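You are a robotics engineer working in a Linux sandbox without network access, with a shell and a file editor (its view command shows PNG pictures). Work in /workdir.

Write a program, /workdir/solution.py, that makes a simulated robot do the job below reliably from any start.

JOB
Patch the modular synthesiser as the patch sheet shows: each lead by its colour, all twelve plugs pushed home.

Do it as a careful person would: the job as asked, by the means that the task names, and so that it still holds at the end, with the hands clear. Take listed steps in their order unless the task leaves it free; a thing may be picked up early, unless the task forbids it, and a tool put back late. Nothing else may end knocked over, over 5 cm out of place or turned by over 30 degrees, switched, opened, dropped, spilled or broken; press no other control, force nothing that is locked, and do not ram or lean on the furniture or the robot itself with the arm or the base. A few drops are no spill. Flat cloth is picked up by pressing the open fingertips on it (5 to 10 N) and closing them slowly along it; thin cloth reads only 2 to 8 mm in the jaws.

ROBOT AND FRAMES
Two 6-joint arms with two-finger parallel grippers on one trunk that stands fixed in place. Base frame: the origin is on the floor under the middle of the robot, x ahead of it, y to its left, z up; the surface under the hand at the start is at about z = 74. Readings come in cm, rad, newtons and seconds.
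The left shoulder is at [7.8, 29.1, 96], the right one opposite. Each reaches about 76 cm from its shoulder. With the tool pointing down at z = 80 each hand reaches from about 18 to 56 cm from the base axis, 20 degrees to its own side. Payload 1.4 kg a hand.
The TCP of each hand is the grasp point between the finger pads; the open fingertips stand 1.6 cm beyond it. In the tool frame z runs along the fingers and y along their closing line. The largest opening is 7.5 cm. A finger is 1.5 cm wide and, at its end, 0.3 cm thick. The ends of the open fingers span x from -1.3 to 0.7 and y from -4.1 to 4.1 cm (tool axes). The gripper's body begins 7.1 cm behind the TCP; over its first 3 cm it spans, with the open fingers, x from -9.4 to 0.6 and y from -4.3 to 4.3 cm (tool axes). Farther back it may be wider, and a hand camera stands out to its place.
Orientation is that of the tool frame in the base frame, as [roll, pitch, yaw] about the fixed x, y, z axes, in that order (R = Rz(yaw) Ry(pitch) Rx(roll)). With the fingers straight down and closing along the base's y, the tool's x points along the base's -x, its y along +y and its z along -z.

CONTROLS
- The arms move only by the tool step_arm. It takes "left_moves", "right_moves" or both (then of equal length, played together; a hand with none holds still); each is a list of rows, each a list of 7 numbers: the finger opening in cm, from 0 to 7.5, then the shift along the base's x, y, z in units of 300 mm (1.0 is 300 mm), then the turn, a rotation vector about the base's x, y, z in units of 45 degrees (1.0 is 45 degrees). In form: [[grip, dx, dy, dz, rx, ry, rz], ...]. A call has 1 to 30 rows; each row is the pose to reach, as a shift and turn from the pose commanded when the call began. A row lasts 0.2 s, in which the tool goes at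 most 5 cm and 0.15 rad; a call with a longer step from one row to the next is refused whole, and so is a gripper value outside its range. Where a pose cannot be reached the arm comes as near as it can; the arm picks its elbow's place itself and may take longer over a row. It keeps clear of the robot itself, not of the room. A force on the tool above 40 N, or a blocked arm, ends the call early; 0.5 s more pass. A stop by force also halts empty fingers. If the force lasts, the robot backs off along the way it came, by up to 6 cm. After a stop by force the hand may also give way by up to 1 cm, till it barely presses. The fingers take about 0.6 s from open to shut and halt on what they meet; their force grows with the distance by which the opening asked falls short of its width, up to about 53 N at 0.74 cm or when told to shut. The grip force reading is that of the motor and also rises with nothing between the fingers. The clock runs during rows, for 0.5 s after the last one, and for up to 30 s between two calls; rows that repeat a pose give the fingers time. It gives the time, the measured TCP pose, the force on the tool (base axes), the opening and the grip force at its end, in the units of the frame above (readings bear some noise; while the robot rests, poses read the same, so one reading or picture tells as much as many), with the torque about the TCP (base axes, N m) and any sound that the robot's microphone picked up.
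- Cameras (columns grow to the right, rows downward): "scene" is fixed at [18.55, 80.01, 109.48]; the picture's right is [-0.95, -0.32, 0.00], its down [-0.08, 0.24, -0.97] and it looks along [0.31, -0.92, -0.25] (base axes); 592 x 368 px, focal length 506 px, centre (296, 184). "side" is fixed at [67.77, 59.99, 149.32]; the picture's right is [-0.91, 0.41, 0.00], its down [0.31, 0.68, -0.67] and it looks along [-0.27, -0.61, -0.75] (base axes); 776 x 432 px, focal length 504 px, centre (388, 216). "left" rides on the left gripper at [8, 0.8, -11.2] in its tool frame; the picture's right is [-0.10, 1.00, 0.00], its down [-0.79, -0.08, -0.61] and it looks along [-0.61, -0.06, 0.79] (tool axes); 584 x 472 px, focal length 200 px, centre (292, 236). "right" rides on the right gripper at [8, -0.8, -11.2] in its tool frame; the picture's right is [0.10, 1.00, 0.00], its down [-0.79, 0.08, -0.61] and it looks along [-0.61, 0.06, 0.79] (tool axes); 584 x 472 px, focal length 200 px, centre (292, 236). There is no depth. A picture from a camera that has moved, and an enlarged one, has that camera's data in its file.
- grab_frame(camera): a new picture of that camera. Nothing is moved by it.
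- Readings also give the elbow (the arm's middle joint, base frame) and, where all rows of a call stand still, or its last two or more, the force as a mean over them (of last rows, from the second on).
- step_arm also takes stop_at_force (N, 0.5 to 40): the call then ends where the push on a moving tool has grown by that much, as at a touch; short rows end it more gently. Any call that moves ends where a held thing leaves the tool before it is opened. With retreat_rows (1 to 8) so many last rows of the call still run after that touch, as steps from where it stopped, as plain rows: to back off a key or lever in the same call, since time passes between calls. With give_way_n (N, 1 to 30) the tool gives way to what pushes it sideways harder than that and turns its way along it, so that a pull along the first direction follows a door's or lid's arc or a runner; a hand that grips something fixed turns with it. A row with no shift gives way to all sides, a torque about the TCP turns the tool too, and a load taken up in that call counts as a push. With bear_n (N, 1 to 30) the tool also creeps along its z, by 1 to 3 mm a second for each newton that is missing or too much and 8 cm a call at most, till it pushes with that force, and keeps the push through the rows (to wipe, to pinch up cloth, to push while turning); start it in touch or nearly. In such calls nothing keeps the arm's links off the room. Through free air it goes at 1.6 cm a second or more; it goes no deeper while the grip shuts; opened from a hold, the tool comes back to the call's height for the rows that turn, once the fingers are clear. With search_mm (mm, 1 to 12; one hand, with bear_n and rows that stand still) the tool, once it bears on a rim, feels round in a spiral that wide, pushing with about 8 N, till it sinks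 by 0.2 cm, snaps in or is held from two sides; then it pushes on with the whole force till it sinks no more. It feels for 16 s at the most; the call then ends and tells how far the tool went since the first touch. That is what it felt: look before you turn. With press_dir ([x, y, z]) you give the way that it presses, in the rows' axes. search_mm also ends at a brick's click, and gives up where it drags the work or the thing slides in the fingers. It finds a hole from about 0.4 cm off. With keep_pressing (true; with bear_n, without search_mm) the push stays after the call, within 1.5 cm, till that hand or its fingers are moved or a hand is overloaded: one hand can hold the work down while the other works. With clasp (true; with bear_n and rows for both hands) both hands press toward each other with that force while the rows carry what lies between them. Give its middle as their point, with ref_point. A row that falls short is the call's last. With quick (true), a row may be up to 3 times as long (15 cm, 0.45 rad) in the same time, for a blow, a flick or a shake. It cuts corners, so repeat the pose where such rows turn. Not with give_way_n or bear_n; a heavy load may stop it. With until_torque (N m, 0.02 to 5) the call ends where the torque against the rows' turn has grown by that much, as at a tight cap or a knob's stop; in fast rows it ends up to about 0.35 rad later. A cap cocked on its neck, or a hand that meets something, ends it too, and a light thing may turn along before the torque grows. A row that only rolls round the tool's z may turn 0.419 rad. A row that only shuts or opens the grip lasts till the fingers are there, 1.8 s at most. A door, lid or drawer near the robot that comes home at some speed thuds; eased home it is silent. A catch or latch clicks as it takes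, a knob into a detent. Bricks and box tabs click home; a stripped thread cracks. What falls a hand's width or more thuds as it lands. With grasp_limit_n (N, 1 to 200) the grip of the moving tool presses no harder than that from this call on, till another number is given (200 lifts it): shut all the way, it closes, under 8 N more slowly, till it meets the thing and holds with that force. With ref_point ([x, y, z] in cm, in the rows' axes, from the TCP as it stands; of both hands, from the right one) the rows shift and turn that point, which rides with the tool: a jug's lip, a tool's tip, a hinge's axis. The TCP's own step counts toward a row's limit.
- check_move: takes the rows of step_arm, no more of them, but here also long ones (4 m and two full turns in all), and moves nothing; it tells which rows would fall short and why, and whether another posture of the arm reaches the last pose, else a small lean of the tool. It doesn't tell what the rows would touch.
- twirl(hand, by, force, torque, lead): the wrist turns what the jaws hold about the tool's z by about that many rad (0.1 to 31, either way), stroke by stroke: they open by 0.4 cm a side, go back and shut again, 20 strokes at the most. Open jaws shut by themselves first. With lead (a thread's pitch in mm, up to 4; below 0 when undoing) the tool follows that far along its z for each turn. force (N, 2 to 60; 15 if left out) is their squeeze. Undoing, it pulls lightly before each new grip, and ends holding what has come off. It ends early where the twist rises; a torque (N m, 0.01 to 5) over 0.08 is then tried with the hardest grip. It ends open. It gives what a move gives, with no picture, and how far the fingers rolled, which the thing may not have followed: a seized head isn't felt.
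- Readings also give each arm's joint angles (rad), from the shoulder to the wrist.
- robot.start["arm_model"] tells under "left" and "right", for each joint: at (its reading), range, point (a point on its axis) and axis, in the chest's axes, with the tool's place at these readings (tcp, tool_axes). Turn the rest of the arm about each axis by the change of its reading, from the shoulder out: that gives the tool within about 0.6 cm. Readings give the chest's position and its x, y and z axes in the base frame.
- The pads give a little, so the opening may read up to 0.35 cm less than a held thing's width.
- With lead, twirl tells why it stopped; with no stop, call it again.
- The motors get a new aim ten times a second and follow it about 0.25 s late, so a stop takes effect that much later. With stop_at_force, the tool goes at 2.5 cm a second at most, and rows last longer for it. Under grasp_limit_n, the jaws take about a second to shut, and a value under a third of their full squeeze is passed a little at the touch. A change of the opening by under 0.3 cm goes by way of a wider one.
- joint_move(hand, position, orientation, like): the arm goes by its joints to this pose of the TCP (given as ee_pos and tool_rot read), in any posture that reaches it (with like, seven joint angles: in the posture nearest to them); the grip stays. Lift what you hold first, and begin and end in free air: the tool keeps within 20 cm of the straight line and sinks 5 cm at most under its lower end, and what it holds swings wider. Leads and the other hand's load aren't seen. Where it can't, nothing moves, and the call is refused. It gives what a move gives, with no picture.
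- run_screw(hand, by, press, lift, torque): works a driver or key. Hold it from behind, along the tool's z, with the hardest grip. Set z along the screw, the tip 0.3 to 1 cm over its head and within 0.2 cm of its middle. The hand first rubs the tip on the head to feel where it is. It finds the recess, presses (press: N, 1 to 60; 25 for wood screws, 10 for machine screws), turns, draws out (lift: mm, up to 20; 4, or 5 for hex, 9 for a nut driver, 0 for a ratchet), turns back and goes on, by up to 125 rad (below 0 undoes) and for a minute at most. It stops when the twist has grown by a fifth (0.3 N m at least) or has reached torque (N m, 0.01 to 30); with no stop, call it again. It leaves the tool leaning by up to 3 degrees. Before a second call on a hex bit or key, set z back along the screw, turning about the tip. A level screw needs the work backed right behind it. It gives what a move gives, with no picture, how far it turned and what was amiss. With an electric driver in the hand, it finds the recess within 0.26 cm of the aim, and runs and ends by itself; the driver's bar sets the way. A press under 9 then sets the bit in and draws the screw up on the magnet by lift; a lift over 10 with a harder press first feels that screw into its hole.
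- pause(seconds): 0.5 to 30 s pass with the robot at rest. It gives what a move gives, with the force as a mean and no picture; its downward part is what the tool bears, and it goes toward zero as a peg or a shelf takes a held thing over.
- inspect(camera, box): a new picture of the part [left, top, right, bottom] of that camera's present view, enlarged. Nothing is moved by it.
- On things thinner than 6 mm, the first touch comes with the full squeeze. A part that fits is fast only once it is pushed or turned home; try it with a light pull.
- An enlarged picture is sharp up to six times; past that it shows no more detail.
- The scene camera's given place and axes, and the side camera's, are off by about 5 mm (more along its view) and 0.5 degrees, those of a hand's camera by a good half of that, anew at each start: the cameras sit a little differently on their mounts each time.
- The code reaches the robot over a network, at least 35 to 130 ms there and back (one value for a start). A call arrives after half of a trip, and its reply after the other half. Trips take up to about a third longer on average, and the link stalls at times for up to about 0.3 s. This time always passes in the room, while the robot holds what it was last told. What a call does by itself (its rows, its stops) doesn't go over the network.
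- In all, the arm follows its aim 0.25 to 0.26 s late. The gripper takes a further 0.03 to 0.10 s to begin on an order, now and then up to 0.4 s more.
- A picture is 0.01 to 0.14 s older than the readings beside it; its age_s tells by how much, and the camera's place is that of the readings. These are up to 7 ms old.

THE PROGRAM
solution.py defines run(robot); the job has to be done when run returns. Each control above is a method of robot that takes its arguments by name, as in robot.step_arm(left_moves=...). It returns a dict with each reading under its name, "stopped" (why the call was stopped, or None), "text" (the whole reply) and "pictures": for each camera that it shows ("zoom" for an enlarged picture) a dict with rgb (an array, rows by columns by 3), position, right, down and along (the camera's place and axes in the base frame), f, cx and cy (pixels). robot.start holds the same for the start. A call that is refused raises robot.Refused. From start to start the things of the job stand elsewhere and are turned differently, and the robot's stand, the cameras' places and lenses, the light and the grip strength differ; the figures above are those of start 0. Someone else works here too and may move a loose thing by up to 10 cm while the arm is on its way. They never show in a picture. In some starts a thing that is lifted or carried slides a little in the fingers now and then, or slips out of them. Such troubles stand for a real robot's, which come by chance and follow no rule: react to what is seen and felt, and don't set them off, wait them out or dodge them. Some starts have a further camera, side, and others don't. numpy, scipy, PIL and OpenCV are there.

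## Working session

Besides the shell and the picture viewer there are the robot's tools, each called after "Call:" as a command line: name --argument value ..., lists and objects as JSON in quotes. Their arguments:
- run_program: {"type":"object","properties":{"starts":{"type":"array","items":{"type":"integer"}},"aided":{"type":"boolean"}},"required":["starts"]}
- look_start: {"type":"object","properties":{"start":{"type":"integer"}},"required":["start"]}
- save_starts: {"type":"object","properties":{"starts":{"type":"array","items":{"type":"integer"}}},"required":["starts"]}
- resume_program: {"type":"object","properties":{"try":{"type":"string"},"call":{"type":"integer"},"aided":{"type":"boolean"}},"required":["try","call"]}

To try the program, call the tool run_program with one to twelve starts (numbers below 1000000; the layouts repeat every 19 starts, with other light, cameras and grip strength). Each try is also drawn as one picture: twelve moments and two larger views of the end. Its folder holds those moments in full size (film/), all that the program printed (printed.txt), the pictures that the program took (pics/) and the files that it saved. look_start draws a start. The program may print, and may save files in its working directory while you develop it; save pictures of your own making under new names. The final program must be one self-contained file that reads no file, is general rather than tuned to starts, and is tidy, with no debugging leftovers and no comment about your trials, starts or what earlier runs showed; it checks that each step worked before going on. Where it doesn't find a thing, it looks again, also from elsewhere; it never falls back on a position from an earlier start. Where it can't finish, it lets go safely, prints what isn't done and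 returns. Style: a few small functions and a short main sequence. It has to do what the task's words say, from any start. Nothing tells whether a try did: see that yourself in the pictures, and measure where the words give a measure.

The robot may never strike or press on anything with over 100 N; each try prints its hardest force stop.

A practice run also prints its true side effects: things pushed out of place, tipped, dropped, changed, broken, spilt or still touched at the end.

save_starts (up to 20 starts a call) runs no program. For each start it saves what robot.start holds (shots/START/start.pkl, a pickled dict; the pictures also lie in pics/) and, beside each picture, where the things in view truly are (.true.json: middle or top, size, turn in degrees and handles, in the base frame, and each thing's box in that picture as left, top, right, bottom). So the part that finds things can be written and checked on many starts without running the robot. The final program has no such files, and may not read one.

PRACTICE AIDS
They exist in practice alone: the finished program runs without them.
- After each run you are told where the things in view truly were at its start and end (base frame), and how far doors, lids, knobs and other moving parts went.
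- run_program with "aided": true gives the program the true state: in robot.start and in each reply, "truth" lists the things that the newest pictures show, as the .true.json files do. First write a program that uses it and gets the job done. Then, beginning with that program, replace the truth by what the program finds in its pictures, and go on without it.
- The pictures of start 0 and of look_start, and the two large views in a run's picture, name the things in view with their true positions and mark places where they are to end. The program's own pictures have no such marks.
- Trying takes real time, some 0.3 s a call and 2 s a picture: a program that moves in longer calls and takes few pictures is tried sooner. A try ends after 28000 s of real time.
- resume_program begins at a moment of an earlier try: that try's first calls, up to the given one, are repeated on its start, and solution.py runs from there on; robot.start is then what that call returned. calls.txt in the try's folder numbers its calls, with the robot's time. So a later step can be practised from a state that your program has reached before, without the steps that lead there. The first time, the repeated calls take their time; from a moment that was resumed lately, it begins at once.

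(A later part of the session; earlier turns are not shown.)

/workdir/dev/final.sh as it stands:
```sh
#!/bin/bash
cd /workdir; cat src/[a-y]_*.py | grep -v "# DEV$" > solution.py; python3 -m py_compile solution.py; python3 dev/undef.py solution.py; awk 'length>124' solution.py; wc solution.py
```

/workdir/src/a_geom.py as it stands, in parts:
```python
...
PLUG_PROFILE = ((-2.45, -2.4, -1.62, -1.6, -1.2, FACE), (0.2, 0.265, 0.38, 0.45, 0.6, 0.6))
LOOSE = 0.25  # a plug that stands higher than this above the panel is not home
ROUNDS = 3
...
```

```bash
cd /workdir; cat src/d_plan.py src/c_arm.py
```

```text
# ---------------------------------------------------------------- planning

ARCH = 11.0  # how high a plugged lead stands over the panel


def room_distance(rig, points, stand=18.0, spare=None):
    """How far points are from the table, the synth and its plugs (but the one in `spare`), and the things around."""
    points = np.float32(points)
    boxes = [CASE, ((3.2, -20.5, -9), (5, 20.5, 1.6)), ((-14, -36, -9), (11, -27, -2.5))]
    boxes += [(JACKS[jack] - 0.65, JACKS[jack] + [0.65, 0.65, 4.0]) for jack in rig.seated if jack != spare]
    in_base = np.float32(rig.synth.outer(points.reshape(-1, 3))).reshape(points.shape)
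    in_base[..., 1] = abs(in_base[..., 1])
    return np.min([points[..., 2] - TABLE, 0.94 * (stand - points[..., 0]) + 0.34 * (points[..., 2] - TABLE),
                   *(box_distance(in_base, *box) - 1.5 for box in TRUNK),
                   *(box_distance(points, *box) for box in boxes)], 0)


def clearances(arm, tools, opening=OPEN, **room):
    """How far each sphere of the gripper is from the room, at each pose."""
    spheres = gripper_spheres(arm.hand, opening)
    return room_distance(arm.rig, tools.outer(spheres[:, :3]), **room) - spheres[:, 3]


def arch_distances(rig, points):
    """How far points are from the space in which each plugged lead arches; below zero inside."""
    pairs = (np.array([JACKS[jack] for jack in rig.jacks_of(colour)]) for colour in LEADS)
    boxes = [(pair.min(0) - [2, 2, 0], pair.max(0) + [2, 2, ARCH]) for pair in pairs if len(pair) == 2]
    return np.array([np.full(points.shape[:-1], 99.0)] + [box_distance(np.float32(points), *box) for box in boxes])


def brushing(arm, tools):
    """How deep the gripper is among the plugged leads' arches, at each pose. The camera may hook one and counts most."""
    spheres = gripper_spheres(arm.hand, OPEN)
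    spheres = np.vstack([spheres[-3:] + [0, 0, 0, 1], spheres[-4::-3]])
    weights = np.r_[0.5, 0.5, 0.5, np.full(len(spheres) - 3, 1 / len(spheres))]
    return np.clip(spheres[:, 3] - arch_distances(arm.rig, tools.outer(spheres[:, :3])), 0, 2).sum(0) @ weights


def gap_to_leads(rig, points, colours):
    """How far points are, across the table, from the loose leads of these colours; and how high the nearest is there."""
    lying = np.vstack([[99, 0, TABLE]] + [rig.lying[colour] for colour in colours if not rig.jacks_of(colour)])
    gaps, nearest = cKDTree(lying[:, :2]).query(points[..., :2])
    return gaps, lying[nearest, 2]


def treading(arm, tools, opening=OPEN):
    """How deep the open gripper would tread into the other loose leads, at each pose."""
    points = tools.outer(gripper_spheres(arm.hand, opening)[4:, :3])
    low, depths = points[..., 2] < TABLE + 1.4, np.zeros(points.shape[:-1])
    gaps, tops = gap_to_leads(arm.rig, points[low], [colour for colour in LEADS if colour != arm.rig.colour])
    depths[low] = np.clip(tops + 0.1 - points[low][:, 2], 0, 1.2) * np.interp(gaps, (0.2, 0.9), (1, 0))
    return depths.max(-1)


def too_near(gaps, way, wanted):
    """By how much the gaps along a way fall short of what is wanted. Toward its ends, less will do."""
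    near_ends = np.minimum(gaps[0] + 0.4 * norm(way - way[0]), gaps[-1] + 0.4 * norm(way - way[-1]))
    return max((np.minimum(near_ends, wanted) - gaps).max(), 0)


def plan_way(arm, goal, tether=None, stand=18.0):
    """Joint angles that lead to a tool pose, clear of the room; a tether (place, length) keeps the fingertips near."""
    start, end, spheres = arm.joints(), limited(arm.joints_for(goal)), gripper_spheres(arm.hand, arm.opening)
    offsets = np.vstack([grid([0, -5], [0], [0, 3, 7, 12, 18]), grid([-10], [0], [3, 10])])
    first, last = (limited(arm.joints_for(pose.shifted(offsets)), np.minimum(EASY_LOW, q), np.maximum(EASY_HIGH, q))
                   for pose, q in ((arm.pose(), start), (goal, end)))
    ways = np.array([[start, a, b, end] for a in first for b in last])
    along = np.hstack([np.linspace(ways[:, k], ways[:, k + 1], count, axis=1) for k, count in enumerate((4, 14, 4))])
    tools = arm.pose(along.reshape(-1, 6))
    tools = Pose(tools.p.reshape(len(ways), -1, 3), tools.R.reshape(len(ways), -1, 3, 3))
    costs = norm(np.diff(tools.p, axis=1)).sum(1) / 25 + 1.5 * brushing(arm, tools).sum(1)
    if tether:
        costs += 2 * np.maximum(norm(tools.p - tether[0]).max(1) - tether[1], 0)
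    best = np.inf, None
    for k in np.argsort(costs):
        if costs[k] < best[0]:
            room = clearances(arm, tools[k], arm.opening, stand=stand).min(1)
            arches = (arch_distances(arm.rig, tools[k].outer(spheres[:, :3])) - spheres[:, 3]).min((0, 2))
            near = 3 * too_near(room, tools.p[k], 3.5) + 1.5 * too_near(arches, tools.p[k], min(arches[-1], 2))
            best = min(best, (costs[k] + near, k))
    note('way', 'cost %.1f (%.1f)' % (best[0], costs[best[1]]), offsets[best[1] // len(offsets)], offsets[best[1] % len(offsets)])  # DEV
    return ways[best[1], 1:]


def within_reach(arm, tool, shift):
    """The tool pose shifted by as much of `shift` as the arm can reach, but by a third of it at least."""
    tools = tool.shifted(np.outer(np.linspace(1, 1 / 3, 9), shift))
    return tools[np.argmax(np.minimum(joint_margin(arm.joints_for(tools)), -0.02))]


def tipped_to_reach(arm, tool):
    """Joint angles for a tool pose that is tipped forward as far as the arm needs to reach it."""
    side = heading(arm.joints_for(tool)[0] + np.pi / 2) @ arm.rig.synth.R
    q = arm.joints_for(tool.twisted(np.outer(np.arange(0, -1.8, -0.1), np.r_[side, 0, 0, 0])))
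    margin = np.minimum(q - EASY_LOW, EASY_HIGH - q)[:, :4].min(1)
    return limited(q[np.argmax(np.minimum(margin, 0.03))], EASY_LOW, EASY_HIGH)


def dangling(arm, tool):
    """Joint angles near a tool pose, at which the held lead hangs down where it would from that pose."""
    bend, aim = arm.grip.held.outer(-8 * Z[None]), tool
    for _ in range(2):
        aim = aim.shifted((tool.outer(bend) - arm.pose(tipped_to_reach(arm, aim)).outer(bend))[0] * [1, 1, 0])
    return tipped_to_reach(arm, aim)


def share_in_view(arm, tools, points):
    """How many of the points the camera shows from each tool pose, past the gripper and the case, from 0 to 1."""
    cameras = arm.camera(tools)
    pixels = arm.lens.pixels(points, cameras)
    sight = cameras.p[:, None] - points
    at_panel_height = points + sight * np.clip(-points[:, 2:] / np.maximum(sight[..., 2:], 0.1), 0, 1)
    past_case = (points[:, 2] > 0) | (box_distance(at_panel_height, *CASE) > 0.2)
    return (arm.lens.shows(pixels, 25) & (sample(arm.blind(), pixels) == 0) & past_case).mean(1)


def plan_view(arm, targets, eye):
    """A tool pose from which the camera, about at `eye`, sees most of the targets past the gripper; and its merit."""
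    rng, count = arm.rig.random, 5000
    q = rng.uniform(JOINT_LOW, JOINT_HIGH, (count, 6))
    toward = arm.rig.synth.outer(eye[None])[0] - SHOULDERS[arm.hand]
    q[:, :5] = q[:, :5] * [0, 0, 0, 0.65, 0.6] + [np.arctan2(toward[1], toward[0]), 0.5, 1.5, 0.5, 0]
    R = arm.rig.synth.R.T @ arm_chain(arm.hand, q)[2].R
    eyes = eye + rng.normal(0, [3, 5, 3], (count, 3))
    tools = Pose(eyes - R @ arm.mount.p, R)
    q = arm.joints_for(tools)
    tools, q, eyes = (values[joint_margin(q) > 0.05] for values in (tools, q, eyes))
    if not len(q):
        return None, -np.inf
    panel = np.minimum(share_in_view(arm, tools, np.array(list(JACKS.values())) + 0.1 * Z), 0.5)
    merit = 10 * share_in_view(arm, tools, targets) + 4 * panel - norm(eyes - eye) / 8 - 0.4 * abs(q - arm.joints()).max(1)
    best = np.argsort(-merit)[:60]
    merit = merit[best] + np.minimum(clearances(arm, tools[best]).min(1) - 6, 0) - 5 * brushing(arm, tools[best])
    return tools[best[np.argmax(merit)]], merit.max()


@dataclass
class Grip:
    """A way to take a plug: its pose in the shut jaws, the tool's pose, the way back, the jaws' width open and shut."""
    arm: Arm
    plug: Pose
    held: Pose
    tool: Pose
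    back: np.ndarray
    opening: float
    width: float
    merit: float


def held_plug(angle, depth, part=BODY):
    """A plug in the tool frame, at `angle` from the fingers toward the camera, their tips `depth` past its axis."""
    pin = np.stack([np.sin(angle), 0 * angle, np.cos(angle)], -1)
    side = np.cross(Y, pin)
    sunk = np.sign(angle) * (depth - 0.575 * abs(np.cos(angle)))
    return Pose(FINGERTIP - part[0] * pin + sunk[..., None] * side, np.stack([side, Y + 0 * pin, pin], -1))


def jaw_opening(part, skew):
    """How far the jaws open for a part of a plug that lies askew between them."""
    return (part[1] + PLAY + np.sin(abs(skew))) / np.cos(skew)


def spun(plug, rolls):
    return plug @ Pose(np.zeros((len(rolls), 3)), turn(np.outer(rolls, Z)))


def stand_behind(plug):
    """Where the patch sheet's stand may begin."""
    return max(18.0, plug.p[0] + 2.5)


def tried_before(rig, tools):
    """How often the jaws have closed at about these poses during the work on the present lead."""
    twists = (tools.twist_to(tool) for tool in rig.tried)
    return sum(np.exp(-dot(twist, twist * np.repeat([16, 0.7], 3))) for twist in twists)


def best_grip(arm, plug, angles, skew, bonus, part=BODY, firm=False, spare=None):
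    """The best grip on a part of a plug, or None. A firm one is deep and meets nothing on its way.

    It is sought over the roll about the plug, the plug's angle in the jaws (in the range `angles`, each worth
    bonus(angle)), the jaws' skew to the plug, the fingertips' depth, and a shift aside that keeps a finger off a wall.
    """
    rng, room = arm.rig.random, dict(spare=spare, stand=stand_behind(plug))
    low, high = np.array([[-4, 4], angles, [-skew, skew], [0.25 if firm else 0.1, 0.75], [-0.4, 0.4]]).T
    level = unit(np.cross(Z, plug.R[:, 2]))

    def grips(options):
        roll, angle, skews, depth, aside = options.T
        held, swivel = held_plug(angle, depth, part), turn(np.outer(skews, X))
        middle = (part[0] - 1.4 * np.maximum(abs(skews[:, None]) - 0.5, 0)) * Z
        lying = spun(plug, roll).shifted(np.outer(aside, level)) @ Pose(middle - part[0] * swivel[..., 2], swivel)
        tools = lying @ held.inverse()
        return held, tools, unit(lying.R[..., 0] * np.sign(angle)[:, None] - tools.R[..., 2] + 0.5 * Z)

    def merits(options):
        _, tools, back = grips(options)
        _, angle, skews, depth, aside = options.T
        q, rise = arm.joints_for(tools), tools.shifted(2.5 * back)
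        margin = np.minimum(joint_margin(q), joint_margin(arm.joints_for(rise)) + 0.05)
        opening = jaw_opening(part, np.median(abs(skews)))
        gaps = clearances(arm, tools, opening, **room)
        fault = (np.maximum(-gaps.min(1), 0) + 5 * np.maximum(-margin, 0)
                 + np.maximum(1.5 - room_distance(arm.rig, plug.p + 4 * back, **room), 0))
        tilt = tools.R[:, 2, 1]
        off_middle = abs(aside - 0.8 * tilt * (tools.R[..., 1] @ level))
        merit = (bonus(angle) + np.interp(margin, (0, 0.06, 0.2), (-0.8, 0.25, 0.8)) + 4 * np.minimum(depth, 0.6)
                 + 0.5 * depth + np.interp(gaps[:, TIPS:].min(1), (0, 0.3, 0.7), (-1.5, 0.4, 1.4)))
        awkward = 1.5 * (abs(skews) + off_middle) + abs(tilt) + 12 * abs(tilt) ** 3 + 0.1 * abs(q - arm.joints()).max(1)
        risky = 2 * brushing(arm, tools) + 2.5 * treading(arm, tools, opening) + 1.5 * tried_before(arm.rig, tools)
        return merit - awkward - risky - 10 * fault, fault

    options = rng.uniform(low, high, (12000 if skew else 3000, 5))
    reach = joint_margin(joint_angles(arm.hand, arm.rig.synth @ grips(options)[1]))
    options = options[(reach > -0.06) & (bonus(options[:, 1]) > -9)][:500]
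    if not len(options):
        return None
    for size in (0.2, 0.12, 0.07, 0.04, 0.02):
        best = options[np.argsort(-merits(options)[0])[:8]]
        nearby = best[rng.integers(len(best), size=130)] + size * rng.normal(0, [0.7, 0.8, 1, 1.2, 2], (130, 5))
        options = np.clip(np.vstack([best, nearby]), low, high)
    merit, fault = merits(options)
    k = np.argmax(merit)
    held, tool, back = (value[k] for value in grips(options))
    grip = Grip(arm, plug, held, tool, back, jaw_opening(part, options[k, 2]), part[1], merit[k])
    grip.text = ('NECK ' if part is NECK else 'PIN ' if part is PIN else '') + '%s phi%d tilt%d skew%d e%.2f aside%.2f gap%.2f fault%.2f m%.1f' % (arm.hand[0], np.degrees(options[k, 1]), np.degrees(np.arcsin(tool.R[2, 1])), np.degrees(options[k, 2]), options[k, 3], options[k, 4], clearances(arm, tool[None], grip.opening, **room)[0, TIPS:].min(), fault[k], merit[k]) + ' tr%.2f' % treading(arm, tool[None], grip.opening)[0]  # DEV
    return grip if fault[k] < (0.05 if firm else 0.45) else None


def close_view(grip):
    """A tool pose a little short of a grip, from which the camera shows most of the plug; and how much that is."""
    arm, side = grip.arm, unit(np.cross(Z, grip.plug.R[:, 2]))
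    shifts = grid([5, 3.5, 2.5], [0, 2, 4], [0, -1.5, -3], [0, -1.5, 1.5])
    tools = grip.tool.shifted(shifts @ np.stack([grip.back, Z, *grip.tool.R.T[:2]]))
    outline = grip.plug.p + grid([-2.2, -1.2, -0.2, 0.6, 1.3], [-0.5, 0.5]) @ np.stack([grip.plug.R[:, 2], side])
    gaps = clearances(arm, tools, grip.opening, stand=stand_behind(grip.plug)).min(1)
    shown, margin = share_in_view(arm, tools, outline), joint_margin(arm.joints_for(tools))
    merit = 6 * shown - 0.25 * norm(shifts - shifts[0]) + 3 * np.minimum(gaps, 1.5) + 20 * np.minimum(margin, 0.01)
    best = np.argmax(merit)
    return tools[best], shown[best]


def panel_view(arm):
    """A raised tool pose, in much the present posture, from which the camera shows the panel."""
    q = arm.joints() + grid([-0.15, 0, 0.15], [-0.1, -0.2, -0.3, -0.45], [0, 0.2, 0.4], [-0.15, 0, 0.2], [0], [0])
    tools = arm.pose(limited(q, EASY_LOW, EASY_HIGH))
    panel = share_in_view(arm, tools, np.array(list(JACKS.values())) + 0.1 * Z)
    merit = (10 * np.minimum(panel, 0.5) + np.minimum(clearances(arm, tools).min(1), 3) - 2 * brushing(arm, tools)
             + 0.3 * np.minimum(arm.camera(tools).p[:, 2], 10) - 2 * norm(q - arm.joints()))
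    note('panelview', (q - arm.joints())[np.argmax(merit)], panel[np.argmax(merit)], arm.camera(tools).p[np.argmax(merit)])  # DEV
    return tools[np.argmax(merit)]


def best_seat(arm, held, jack):
    """The best of a held plug's poses when it is home in a jack, and its merit."""
    plugs = spun(home_pose(jack), np.radians(np.arange(0, 360, 6)))
    tools = plugs @ held.inverse()
    ahead = unit(tools.R[..., 2] * [1, 1, 0])
    plugs, tools, ahead = (values[ahead[:, 0] > 0] for values in (plugs, tools, ahead))
    margin = np.min([joint_margin(arm.joints_for(tools.shifted(by))) for by in (0 * Z, 6 * Z, -4 * ahead)]
                    + [joint_margin(arm.pushing_aim(tools, 18)) + 0.1], 0)
    gap = clearances(arm, tools, spare=jack)[:, TIPS:].min(1)
    merit = 4 * np.minimum(margin, 0.2) + 2 * np.minimum(gap - 0.9, 0) - 2 * brushing(arm, tools) + 0.8 * ahead[:, 0]
< truncated lines 266-348 >
...[some[np.argmax(merit)]], laid.R[some[np.argmax(merit)], :, 2], '%.1f' % merit.max())  # DEV
    return laid[some[np.argmax(merit)]], merit.max()


# ---------------------------------------------------------------- the arms

BODY, NECK, PIN = (-0.15, 1.1), (-2.8, 0.45), (2.0, 0.35)  # where the jaws can take a plug: its z, and their width on it
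PLAY = 1.1  # how much wider the jaws open
OPEN = BODY[1] + PLAY
TIPS = 12


class Trouble(Exception):
    """A step did not work."""


def gripper_spheres(hand, opening):
    """Spheres (x, y, z, radius) that outline the gripper in the tool frame; the first TIPS are on its fingertips.

    An open fingertip has a radius below zero, as it may rest on what a plug lies on.
    """
    jaws = (min(opening - PLAY, BODY[1]), 0), (opening, -0.3)
    spheres = [(x, side * (gap / 2 + 0.3), 1.6, radius) for gap, radius in jaws for x in (-0.45, 0.7) for side in (1, -1)]
    for z in (0.5, -0.6, -1.6, -2.6, -3.6, -4.8, -6):
        back = np.interp(z, (-4.8, -3.1, 1.6), (-9.5, -5, -0.45))
        thickness = np.interp(z, (-5.3, -1, 1.6), (2.1, 0.65, 0.3))
        spheres += [(x, side * (opening / 2 + thickness), z, 0)
                    for x in np.linspace(back, 0.7, 2 + int(-back / 2)) for side in (1, -1)]
    spheres += [(*point, 0.2) for point in grid(np.linspace(-9.4, 0.6, 5), np.linspace(-4.3, 4.3, 4), [-7.1])]
    spheres += [(*point, 0.2) for point in grid([-9.4, -4.4, 0.6], [-4.3, 4.3], [-8.5, -10])]
    spheres += [(-4.4, 0, -12, 3.3), (-4.4, 0, -17, 6)]
    side = 0.8 if hand == "left" else -0.8
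    return np.float32(spheres + [(1.5, side, -11.2, 0.7), (4.5, side, -11.2, 0.7), (8, side, -11.2, 1.6)])


def gravity_torques(points, axes, tool):
    """Roughly what the arm's weight puts on its second to fifth joint, in N m."""
    masses = ((1.4, points[..., 1:3, :].mean(-2), 2), (1.0, points[..., 2:4, :].mean(-2), 3),
              (0.9, points[..., 4, :], 4), (0.7, tool.p - 7 * tool.R[..., 2], 6))
    return np.stack([sum(0.098 * kg * dot(axes[..., j, :], np.cross(Z, centre - points[..., j, :]))
                         for kg, centre, link in masses if link > j) for j in range(1, 5)], -1)


class Arm:
    """One arm, moved in the synth frame.

    The motors' readings are off by joint offsets, sag and a shift, and the camera sits askew on its mount. A Kalman
    filter learns these errors from each picture of the panel; its last six values take what is left, and fade as the
    arm moves.
    """
    OFFSETS, SAG, SHIFT, MOUNT, REST = slice(0, 6), slice(6, 10), slice(10, 13), slice(13, 19), slice(19, 25)
    PRIOR = np.repeat([0.04, 0.002, 0.01, 1.2, 0.006, 0.25, 0.004, 0.12], [6, 3, 1, 3, 3, 3, 3, 3])

    def __init__(self, rig, hand):
        self.rig, self.hand = rig, hand
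        self.lens = Picture.of(rig.robot.start["pictures"][hand])
        self.mount = self.reading().inverse() @ self.lens.pose
        self.aim, self.slack = self.joints(), SLACK.copy()
        self.opening, self.grip = 7.5, None
        self.forget()

    def forget(self):
        """Begin to learn the arm's errors anew."""
        self.errors, self.doubt, self.looks = np.zeros(len(self.PRIOR)), np.diag(self.PRIOR ** 2), 0

    def read(self, name):
        return self.rig.state[f"{self.hand}_{name}"]

    def reading(self):
        return Pose(np.array(self.read("ee_pos")), Rotation.from_euler("xyz", self.read("tool_rot")).as_matrix())

    def joints(self):
        return joint_angles(self.hand, self.reading())

    def width(self):
        return self.read("gripper_width")

    def joint_errors(self, q):
        sag = self.errors[self.SAG] * gravity_torques(*arm_chain(self.hand, q))
        return self.errors[self.OFFSETS] + sag @ np.eye(6)[1:5]

    def tool_error(self):
        return self.errors[self.REST] + np.r_[0, 0, 0, self.errors[self.SHIFT]]

    def pose(self, q=None):
        """The tool's true pose at these joint readings (by default the present ones)."""
        q = self.joints() if q is None else q
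        return self.rig.synth.inverse() @ arm_chain(self.hand, q + self.joint_errors(q))[2].twisted(self.tool_error())

    def joints_for(self, tool):
        """What the joints read when the tool truly is at these poses."""
        q = joint_angles(self.hand, (self.rig.synth @ tool).twisted(-self.tool_error()))
        return q - self.joint_errors(q - self.errors[self.OFFSETS])

    def camera(self, tool=None):
        return (tool or self.pose()) @ self.mount.twisted(self.errors[self.MOUNT])

    def error_slopes(self):
        """How each error twists the camera."""
        q = self.joints()
        points, axes, tool = arm_chain(self.hand, q + self.joint_errors(q))
        lens = (tool @ self.mount).p
        joints = np.hstack([axes, np.cross(axes, lens - points)]).T
        rest = np.eye(6)
        rest[3:, :3] = np.cross(np.eye(3), lens - tool.p).T
        slopes = [joints, joints[:, 1:5] * gravity_torques(points, axes, tool), np.eye(6)[:, 3:],
                  np.kron(np.eye(2), tool.R), rest]
        return np.kron(np.eye(2), self.rig.synth.R.T) @ np.hstack(slopes)

    def camera_doubt(self):
        """The covariance of the camera's twist."""
        slopes = self.error_slopes()
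        return slopes @ self.doubt @ slopes.T

    def blind(self):
        """The part of the camera's picture that the gripper hides."""
        spheres, mask = gripper_spheres(self.hand, self.opening)[:-5, :3], np.zeros(self.lens.size[::-1], np.float32)
        for part in (spheres[:, 1] > 0, spheres[:, 1] < 0, spheres[:, 2] < -7):
            outline = np.int32(self.lens.pixels(spheres[part], self.mount))
            cv2.fillConvexPoly(mask, cv2.convexHull(np.vstack([outline, outline + np.int32([0, 30])])), 1)
        return mask

    def zoom(self, at=None, radius=None):
        picture = self.rig.photograph(self.hand, replace(self.lens, pose=self.camera()), at, radius)
        relog(replace(picture, pose=self.camera()), '')  # DEV
        return replace(picture, pose=self.camera())

    def look(self):
        """A picture, and whether the panel was found in it; the arm's errors are learnt from that."""
        picture, slopes, expected = self.zoom(), self.error_slopes(), self.camera_doubt()
        found = picture.pose.p[2] > 2.5 and locate_camera(picture, expected + spread(0.002, 0.05), self.blind())
        if found:
            gain = self.doubt @ slopes.T @ np.linalg.inv(expected + 4 * found[1] + 1e-8 * np.eye(6))
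            self.errors += gain @ found[0]
            self.doubt -= gain @ slopes @ self.doubt
            self.doubt = (self.doubt + self.doubt.T) / 2
            self.looks += 1
            picture.pose = self.camera()
        if found and picture.pose.p[2] > 15:
            picture.white = self.lens.white = grey_tint(picture)
        relog(picture, 'located' if found else 'UNLOCATED')  # DEV
        return picture, bool(found)

    def play(self, rows, opening=None):
        """Play rows of joint angles; tells why the call was stopped, if it was."""
        self.opening = self.opening if opening is None else opening
        twists = arm_chain(self.hand, self.aim)[2].twist_to(arm_chain(self.hand, np.array(rows))[2])
        moves = np.column_stack([np.full(len(rows), self.opening), twists[:, 3:] / 30, twists[:, :3] / (np.pi / 4)])
        before = self.reading()
        self.rig.state = self.rig.call("step_arm", **{f"{self.hand}_moves": moves.tolist()})
        stopped = self.rig.state["stopped"]
        self.rig.snaps += "snap" in str(self.rig.state.get("heard"))
        self.aim = self.joints() if stopped else rows[-1]
        moved = before.twist_to(self.reading())
        fade = np.ones(len(self.PRIOR))
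        fade[self.REST] = np.exp(-norm(moved[:3]) / 0.8 - norm(moved[3:]) / 20 - 0.01)
        self.errors *= fade
        self.doubt = self.doubt * np.outer(fade, fade) + np.diag((1 - fade ** 2) * self.PRIOR ** 2)
        played(self, len(rows))  # DEV
        return stopped

    def halt(self):
        """Make the present pose the commanded one."""
        self.aim = self.joints()
        at, axes, angles = (list(self.read(name)) for name in ("ee_pos", "tool_rot", "joint angles"))
        with suppress(Trouble):
            self.rig.state = self.rig.call("joint_move", hand=self.hand, position=at, orientation=axes, like=angles)
            note('HALTED', 1e3 * (self.aim - self.joints()), self.rig.state['stopped'])  # DEV

    def behind(self, q):
        """How far the tool is from where it would be at these joint angles; a rad counts as 10 cm."""
        twist = arm_chain(self.hand, q)[2].twist_to(self.reading())
        return norm(twist[3:]) + 10 * norm(twist[:3])

    def steer(self, aims, speed=4.0, hold=0, leash=np.inf):
        """Lead the aim through these joint angles, by `speed` cm a row at most, and keep it for `hold` rows.

        Tells whether the arm came along, without a stop and within `leash` of its aim.
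        """
        fine = finely(np.vstack([self.aim, aims]))
        tools = arm_chain(self.hand, fine)[2]
        steps = tools[:-1].twist_to(tools[1:])
        times = np.r_[0, np.cumsum(np.maximum(norm(steps[:, :3]) / 0.135, norm(steps[:, 3:]) / speed) + 1e-6)]
        ticks = np.r_[np.linspace(0, times[-1], int(np.ceil(times[-1])) + 1)[1:], [times[-1]] * hold]
        rows = np.column_stack([np.interp(ticks, times, angles) for angles in fine.T])
        for part in np.array_split(rows, (len(rows) + 19) // 20):
            if self.play(part):
                return False
            if self.behind(self.aim) > leash:
                note('ASTRAY %.1f' % self.behind(self.aim), self.aim, self.joints())  # DEV
                self.halt()
                return False
        return True

    def leading(self, path):
        """Aims for a path of joint angles: each ahead of its joint by what the friction holds that back."""
        path = np.vstack([self.joints(), path])
        ahead = [np.clip(self.aim - path[0], -self.slack, self.slack)]
        for move in np.diff(path, axis=0):
            ahead.append(np.where(abs(move) > 0.0015, self.slack * np.sign(move), ahead[-1]))
        return (path + ahead)[1:]

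    def back_off(self, path):
        """Go 15 cm back along a path of joint angles, from where the arm has stuck on it."""
        fine = finely(path)
        back = fine[np.argmin(norm(fine - self.joints()))::-1]
        gone = np.cumsum(np.r_[0, norm(np.diff(arm_chain(self.hand, back)[2].p, axis=0))])
        self.steer(back[gone < 15], 2, leash=4.6)

    def follow(self, path, speed=4.0, hold=1):
        """Go through joint angles. From how far the arm then falls short, its load and friction are learnt."""
        start, aims = self.joints(), self.leading(path)
        if not self.steer(aims, speed, hold, leash=4.6):
            reason = self.rig.state["stopped"] or "it fell behind its aim"
            self.back_off(np.vstack([start, path]))
            raise Trouble(f"the {self.hand} arm stopped on its way: {reason}")
        if (abs(path[-1] - self.joints()) > SLACK + 0.006).any():
            note('  rest', 1e3 * (path[-1] - self.joints()))  # DEV
            self.play([self.aim])
        short = path[-1] - self.joints()
        self.aim = self.aim - short / max(1.5, self.behind(path[-1]) / 1.1)
        self.slack += 0.15 * np.clip(short, -0.004, 0.004) * np.sign(aims[-1] - path[-1])
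        self.slack = np.clip(self.slack, 0.4 * SLACK, 1.6 * SLACK)
        note('   short', 1e3 * short, 'slack', 1e3 * self.slack)  # DEV

    def move(self, goal, speed=2.0, hold=1):
        """Go straight to a pose."""
        start = self.pose()
        twist = start.twist_to(goal)
        shares = np.linspace(0, 1, 2 + int(norm(twist[3:]) / 2.5 + norm(twist[:3]) / 0.2))[1:]
        self.follow(limited(self.joints_for(start.twisted(np.outer(shares, twist)))), speed, hold)

    def settle(self, goal, tolerance, tries):
        """Go to a nearby pose, again and again until the fingertips rest within `tolerance` of their place."""
        for k in range(tries):
            self.move(goal, speed=1.5)
            miss = (self.pose().outer(FINGERTIP[None]) - goal.outer(FINGERTIP[None]))[0]
            note('settle', k, -miss, np.degrees(self.pose().twist_to(goal)[:3]))  # DEV
            if norm(miss * [1, 1, 0.6]) < tolerance:
                break

    def pushing_aim(self, tool, force):
        """The aim with which the soft joints hold the tool at a pose while it pushes down with `force`."""
        q = self.joints_for(tool)
        points, axes, at = arm_chain(self.hand, q)
        return q - force * np.cross(axes, at.outer(FINGERTIP[None]) - points)[..., 2] / STIFFNESS

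    def set_opening(self, opening):
        self.play([self.aim], opening)
        return self.width()


class Rig:
    """The robot, its last readings, and what is known of the synth."""

    def __init__(self, robot):
        self.robot, self.state = robot, robot.start
        self.synth = None  # its pose in the base frame
        self.fixed = None  # the name of the fixed camera that found it, and its view
        self.seated = {}  # jack: the colour of the plug in it
        self.arms = [Arm(self, hand) for hand in HANDS]
        self.busy = None  # the arm that is over the table
        self.colour = None  # the lead that is being worked on
        self.lying = dict.fromkeys(LEADS, np.zeros((0, 3)))  # colour: points on top of that lead, before the synth
        self.snaps = 0  # how many plugs have been heard to snap in
        self.failures = self.carries = 0  # how many steps in a row have failed, or only laid a plug elsewhere
        self.tried = []  # the tool poses at which the jaws have closed on the present lead
        self.random = np.random.default_rng(0)

    def call(self, control, **arguments):
        try:
            return getattr(self.robot, control)(**arguments)
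        except self.robot.Refused as refusal:
            raise Trouble(f"{control} was refused: {refusal}") from refusal

    def jacks_of(self, colour):
        return [jack for jack, held in self.seated.items() if held == colour]

    def photograph(self, camera, view, at=None, radius=None):
        """A picture from a camera whose whole `view` is known, enlarged to show `radius` around the point `at`."""
        if at is None:
            reply = self.call("grab_frame", camera=camera)
        else:
            half = view.size * np.clip(radius * view.scale(at) / view.size.min(), 1 / 12, 1 / 2)
            middle = np.clip(view.pixels(at[None])[0], half, view.size - half)
            box = [int(round(edge)) for edge in (*(middle - half), *(middle + half))]
            reply = self.call("inspect", camera=camera, box=box)
        data = reply["pictures"][camera if at is None else "zoom"]
        tapped(reply); keep(camera, replace(Picture.of(data), pose=view.pose, white=view.white))  # DEV
        return replace(Picture.of(data), pose=view.pose, white=view.white)
```

```bash
cd /workdir; sed -n 150,178p src/e_find.py; sed -n 1,50p src/f_work.py; sed -n 262,349p src/d_plan.py
```

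```text
    raise Trouble(f"no loose {colour} plug is in view")


def height_in_jack(picture, jack, colour):
    """How far a picture shows the plug in a jack to stand above home, or None."""
    fit = fit_plug(picture, colour, home_pose(jack).shifted(0.2 * Z), np.diag([0.03, 0.03, 0.03, 0.08, 0.08, 0.35]) ** 2)
    return fit.plug.p[2] - FACE if fit.shows(12) else None


def plug_heights(rig, jacks):
    """How far the plug in each of these jacks stands above home; None for one that no view shows there."""
    heights = dict.fromkeys(jacks)
    for attempt in range(6):
        doubtful = [jack for jack, height in heights.items() if height is None or (attempt < 3 and height > LOOSE)]
        if not doubtful:
            break
        targets = np.array([JACKS[jack] + Z for jack in doubtful])
        across = rig.random.choice(targets[:, 1]) if attempt else targets[:, 1].mean()
        aside = rig.random.normal(0, [2, 4, 2]) * min(attempt, 2)
        arm, _ = survey(rig, targets, aside + [-20, across, 17], rig.arms)
        while doubtful:
            middle = np.array([-1.5, JACKS[doubtful[0]][1], 1])
            picture = arm.zoom(middle, 6.5)
            for jack in [jack for jack in doubtful if abs(JACKS[jack][1] - middle[1]) < 5.5]:
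                doubtful.remove(jack)
                seen = [h for h in (heights[jack], height_in_jack(picture, jack, rig.seated[jack])) if h is not None]
                heights[jack] = min(seen, default=None)
        note('heights', {j: h and round(float(h), 2) for j, h in heights.items()})  # DEV
    return heights


# ---------------------------------------------------------------- handling plugs

def choose_grip(rig, colour, plugs, jacks):
    """The best grip on one of the plugs, and which of the jacks it goes to; none if it is first laid down elsewhere."""
    def worth(grip, jack=None):
        if jack:
            detour = norm(grip.plug.p - JACKS[jack]) - min(norm(plug.p - JACKS[jack]) for plug in plugs)
            crossed = grip.plug.R[1, 2] * (JACKS[jack][1] - np.mean([JACKS[other][1] for other in jacks])) < 0
            cost = 0.12 * detour + 1.5 * crossed
        else:
            cost = 2.1 + rig.carries - 0.3 * (1 + rig.carries) * min(best_place(grip, colour)[1], 1)
        cost += 6 * max(0.9 - close_view(grip)[1], 0)
        return grip.merit - cost + 1.2 * (grip.arm is rig.busy) + rig.random.normal(0, 0.6 * min(rig.failures, 3))

    choices = [(worth(grip, jack), grip, jack) for arm in rig.arms for jack in jacks
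               for grip in inserting_grips(arm, plugs, jack) if grip]
    if max((merit for merit, _, _ in choices), default=0) < 3.8 or rig.failures > 1:
        choices += [(worth(grip), grip, None) for arm in rig.arms for plug in plugs for grip in carrying_grips(arm, plug)]
    for merit, grip, jack in sorted(choices, key=lambda c: -c[0])[:3]: note('  choice %.1f' % merit, grip.text, jack, grip.plug.p)  # DEV
    if not choices:
        raise Trouble(f"the {colour} plug can't be gripped where it lies")
    return max(choices, key=lambda choice: choice[0])[1:]


def approach(grip):
    """Stop short of a plug with the jaws open, and learn the arm's errors there, or near there, from the panel."""
    arm = grip.arm
    if not arm.looks:
        survey(arm.rig, np.array(list(JACKS.values())) + Z, np.array([-14, grip.plug.p[1] / 2, 24]), [arm])
    arm.opening = grip.opening
    near, stand = close_view(grip)[0], stand_behind(grip.plug)
    note('closeview', close_view(grip)[1])  # DEV
    go(arm, near, stand=stand)
    if not arm.look()[1]:
        go(arm, panel_view(arm), stand=stand)
        arm.look()
        go(arm, near, stand=stand)


def take(grip, plug):
    """Close the jaws on a plug, whose pose may differ a little from the grip's. Tips that go low rest on the ground."""
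    arm = grip.arm
    tool = aligned(grip.plug, plug) @ grip.plug.inverse() @ grip.tool
    tips = tool.outer(gripper_spheres(arm.hand, grip.opening)[:TIPS, :3])
    arm.settle(tool.shifted(1.5 * grip.back), 0.25, 3)
    if (tips[:, 2] - ground_under(tips)).min() < 0.15:
        way = arm.joints_for(tool.shifted(np.outer([1.2, 0.9, 0.6, 0.3, 0, 0, 0, 0], grip.back)))
        push = np.outer([0, 0, 0, 0, 0.3, 0.65, 1, 1], arm.pushing_aim(tool, 3) - arm.joints_for(tool))
    margin = np.min([joint_margin(arm.joints_for(tools.shifted(by))) for by in (0 * Z, 6 * Z, -4 * ahead)]
                    + [joint_margin(arm.pushing_aim(tools, 18)) + 0.1], 0)
    gap = clearances(arm, tools, spare=jack)[:, TIPS:].min(1)
    merit = 4 * np.minimum(margin, 0.2) + 2 * np.minimum(gap - 0.9, 0) - 2 * brushing(arm, tools) + 0.8 * ahead[:, 0]
    merit -= 20 * ((margin < 0.01) | (gap < 0.1)) + 20 * np.maximum(-margin, 0)
    return plugs[np.argmax(merit)], merit.max()


def inserting_grips(arm, plugs, jack, spare=None):
    """For each plug, the best grip with which the arm can both take it and push it into the jack, or None."""
    angles = np.radians([25, 40, 50, 57, 63, 68])
    worth = np.array([best_seat(arm, held_plug(angle, 0.55), jack)[1] for angle in angles])
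    worth = np.where(worth > -15, worth - 3 * (angles - np.radians(48)) ** 2, -200)
    skew = 0.45 if arm.rig.carries and not spare else 0
    return [best_grip(arm, plug, angles[[0, -1]], skew, lambda angle: np.interp(angle, angles, worth), BODY, True, spare)
            for plug in plugs]


def carrying_grips(arm, plug):
    """The best grips on a plug's body, on its neck and on its pin, each if there is one."""
    grips = (best_grip(arm, plug, (-2.6, 2.6), 0.9, lambda angle: -20.0 * (abs(angle) < 0.4)),
             best_grip(arm, plug, (-1.6, 2.4), 0.5, lambda angle: -20.0 * (abs(angle) < 0.4) - 0.8, NECK),
             best_grip(arm, plug, (2.0, 2.6), 0.4, lambda angle: 0 * angle - 1.8, PIN))
    return [grip for grip in grips if grip]


def reach_merit(arm, tools):
    return np.interp(joint_margin(arm.joints_for(tools)), (-0.11, -0.1, 0, 0.2), (-40, -2.5, 0, 0.8))


def ease(arm, tools):
    """The merit of tool poses: within reach, and clear of the room and the leads."""
    gap = clearances(arm, tools)[:, TIPS:].min(1)
    return reach_merit(arm, tools) + 6 * np.minimum(gap - 0.5, 0) - 2 * brushing(arm, tools) - treading(arm, tools)


def places_by_jack(jack, length):
    """Places on the table and headings for a lead's second plug, drawn out from the first one's jack; their merits."""
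    slack, yaw, bend = grid([5, 7, 9, 11], np.radians(np.arange(100, 261, 5)), np.arange(-2, 3) * 0.35).T
    places, sprung = (JACKS[jack] + reach * heading(yaw) for reach in (length - slack[:, None], length - 3))
    merit = np.interp(places[:, 0], (-26, -18.5, -10, -9), (-20, 0, -1.5, -20)) + 0.6 * np.minimum(sprung[:, 0] + 21, 0)
    return places, heading(yaw + bend), merit + np.interp(slack, (5, 7, 11), (-1, 0, -1.2)) - 1.5 * abs(bend)


def places_in_lane(rig, colour):
    """The same for a loose lead. It is to lie along the synth's front, inside those that are plugged in before it."""
    (_, length, *jacks), rank = LEADS[colour], list(LEADS).index(colour)
    x, y, yaw = grid(np.arange(-18, -9), np.arange(-23, 24, 2), np.radians(np.r_[-98:-81:4, 82:99:4])).T
    places = np.stack([x, y, 0 * x], 1)
    cables = places[:, None] - np.linspace(0, length + 8, 7)[:, None] * heading(yaw)[:, None]
    aside = cables[..., 1].mean(1) - np.mean([JACKS[jack][1] for jack in jacks])
    apart = np.minimum(gap_to_leads(rig, cables, list(LEADS)[:rank])[0], 2).mean(1)
    merit = (apart - 0.1 * abs(aside) - 0.1 * abs(x + 16 - rank)
             - 0.5 * abs(cables[:, -1, 0] + 13 - 0.75 * rank) - np.maximum(abs(cables[:, -1, 1]) - 23, 0))
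    return places, heading(yaw), merit - 2


def regrips(rig, colour):
    """Arms, and their tools' poses in a lying plug's frame, with which that plug could be put into a free jack."""
    free = [jack for jack in LEADS[colour][2:] if jack not in rig.seated]
    holds = [(arm, held_plug(angle, 0.5)) for arm in rig.arms for angle in np.radians([57, 63, 68])]
    return [(arm, Pose(0 * Z, turn(roll * Z)) @ held.inverse()) for arm, held in holds
            if any(best_seat(arm, held, jack)[1] > -15 for jack in free) for roll in (-0.2, 0, 0.2)]


def best_place(grip, colour):
    """Where to lay a held plug, clear of other leads, so that it can be taken again for inserting; and the merit."""
    arm, rig = grip.arm, grip.arm.rig
    jacks = rig.jacks_of(colour)
    places, pins, merit = places_by_jack(jacks[0], LEADS[colour][1]) if jacks else places_in_lane(rig, colour)
    places[:, 2] = TABLE + PLUG_RADIUS
    plugs = Pose(places, np.stack([Z + 0 * pins, np.cross(pins, Z), pins], -1))
    apart = gap_to_leads(rig, plugs.outer(np.outer([-1, 0.7], Z)), [other for other in LEADS if other != colour])[0]
    merit += 1.3 * np.minimum(apart.min(1), 2.2) - np.maximum(abs(places[:, 1]) - 23, 0)
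    each, dips = np.repeat(np.arange(len(places)), 3), np.tile([0, 0.3, 0.6], len(places))
    laid = plugs[each] @ Pose(0 * Z, turn(np.outer(-dips, Y)) @ turn(np.pi * Z * (grip.held.R[0, 2] < 0)))
    laid = laid.shifted(np.outer(resting_height(laid.R[..., 2]) - PLUG_RADIUS, Z))
    tools, merit, grips = laid @ grip.held.inverse(), merit[each] - 3 * dips, regrips(rig, colour)

    def again(measure, plugs):
        merits = [measure(other, plugs @ tool) - (other is not arm) for other, tool in grips]
        return np.max(merits + [np.full(len(plugs.p), -7)], 0)

    some = np.argsort(-merit - reach_merit(arm, tools) - again(reach_merit, plugs)[each])[:200]
    merit = merit[some] + ease(arm, tools[some]) + again(ease, plugs[each[some]])
    merit += rig.random.normal(0, 0.3 * rig.carries, len(merit))
    note('place', laid.p[some[np.argmax(merit)]], laid.R[some[np.argmax(merit)], :, 2], '%.1f' % merit.max())  # DEV
    return laid[some[np.argmax(merit)]], merit.max()
```

```bash
cd /workdir; ls; ls runs 2>/dev/null | tail -5; ls tries 2>/dev/null | tail -30; nproc
```

```text
__pycache__
dev
notes.txt
old
pics
runs
shots
solution.py
src
start0
tmp
view
036_start321
036_start325
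036_start328
036_start339
037_start316
2
```

```bash
cd /workdir; sed -i 's/^LOOSE = 0.25 /LOOSE = 0.15 /' src/a_geom.py && bash dev/final.sh && diff solution.py old/final_035.py; cp solution.py old/final_038.py; cp -r src old/src_038; ls runs | sed 's/.*_start//' | sort -n | uniq | tr '\n' ' '
```

```text
undefined set() unused {'_', 'run', '__getitem__', '__init__', '__matmul__'}
 1750 10993 85103 solution.py
39c39
< LOOSE = 0.15  # a plug that stands higher than this above the panel is not home
---
> LOOSE = 0.25  # a plug that stands higher than this above the panel is not home
0 1 2 3 5 7 9 19 20 21 22 23 24 25 27 28 29 30 32 34 38 46 57 58 59 60 62 66 67 71 76 77 78 81 82 83 85 86 89 90 91 92 94 95 96 97 98 99 100 101 102 103 104 105 106 107 108 109 110 111 112 113 114 115 116 133 135 190 191 192 193 195 197 202 203 204 205 206 208 209 210 211 213 215 216 218 220 222 225 228 229 230 232 234 235 236 237 239 241 244 245 247 248 249 250 252 254 257 259 260 261 263 264 266 267 270 271 272 274 275 276 277 280 281 284 285 286 287 288 289 290 291 292 293 294 295 296 297 298 299 300 301 302 303 304 305 306 307 308 309 311 313 316 317 319 320 321 322 325 328 339 
```

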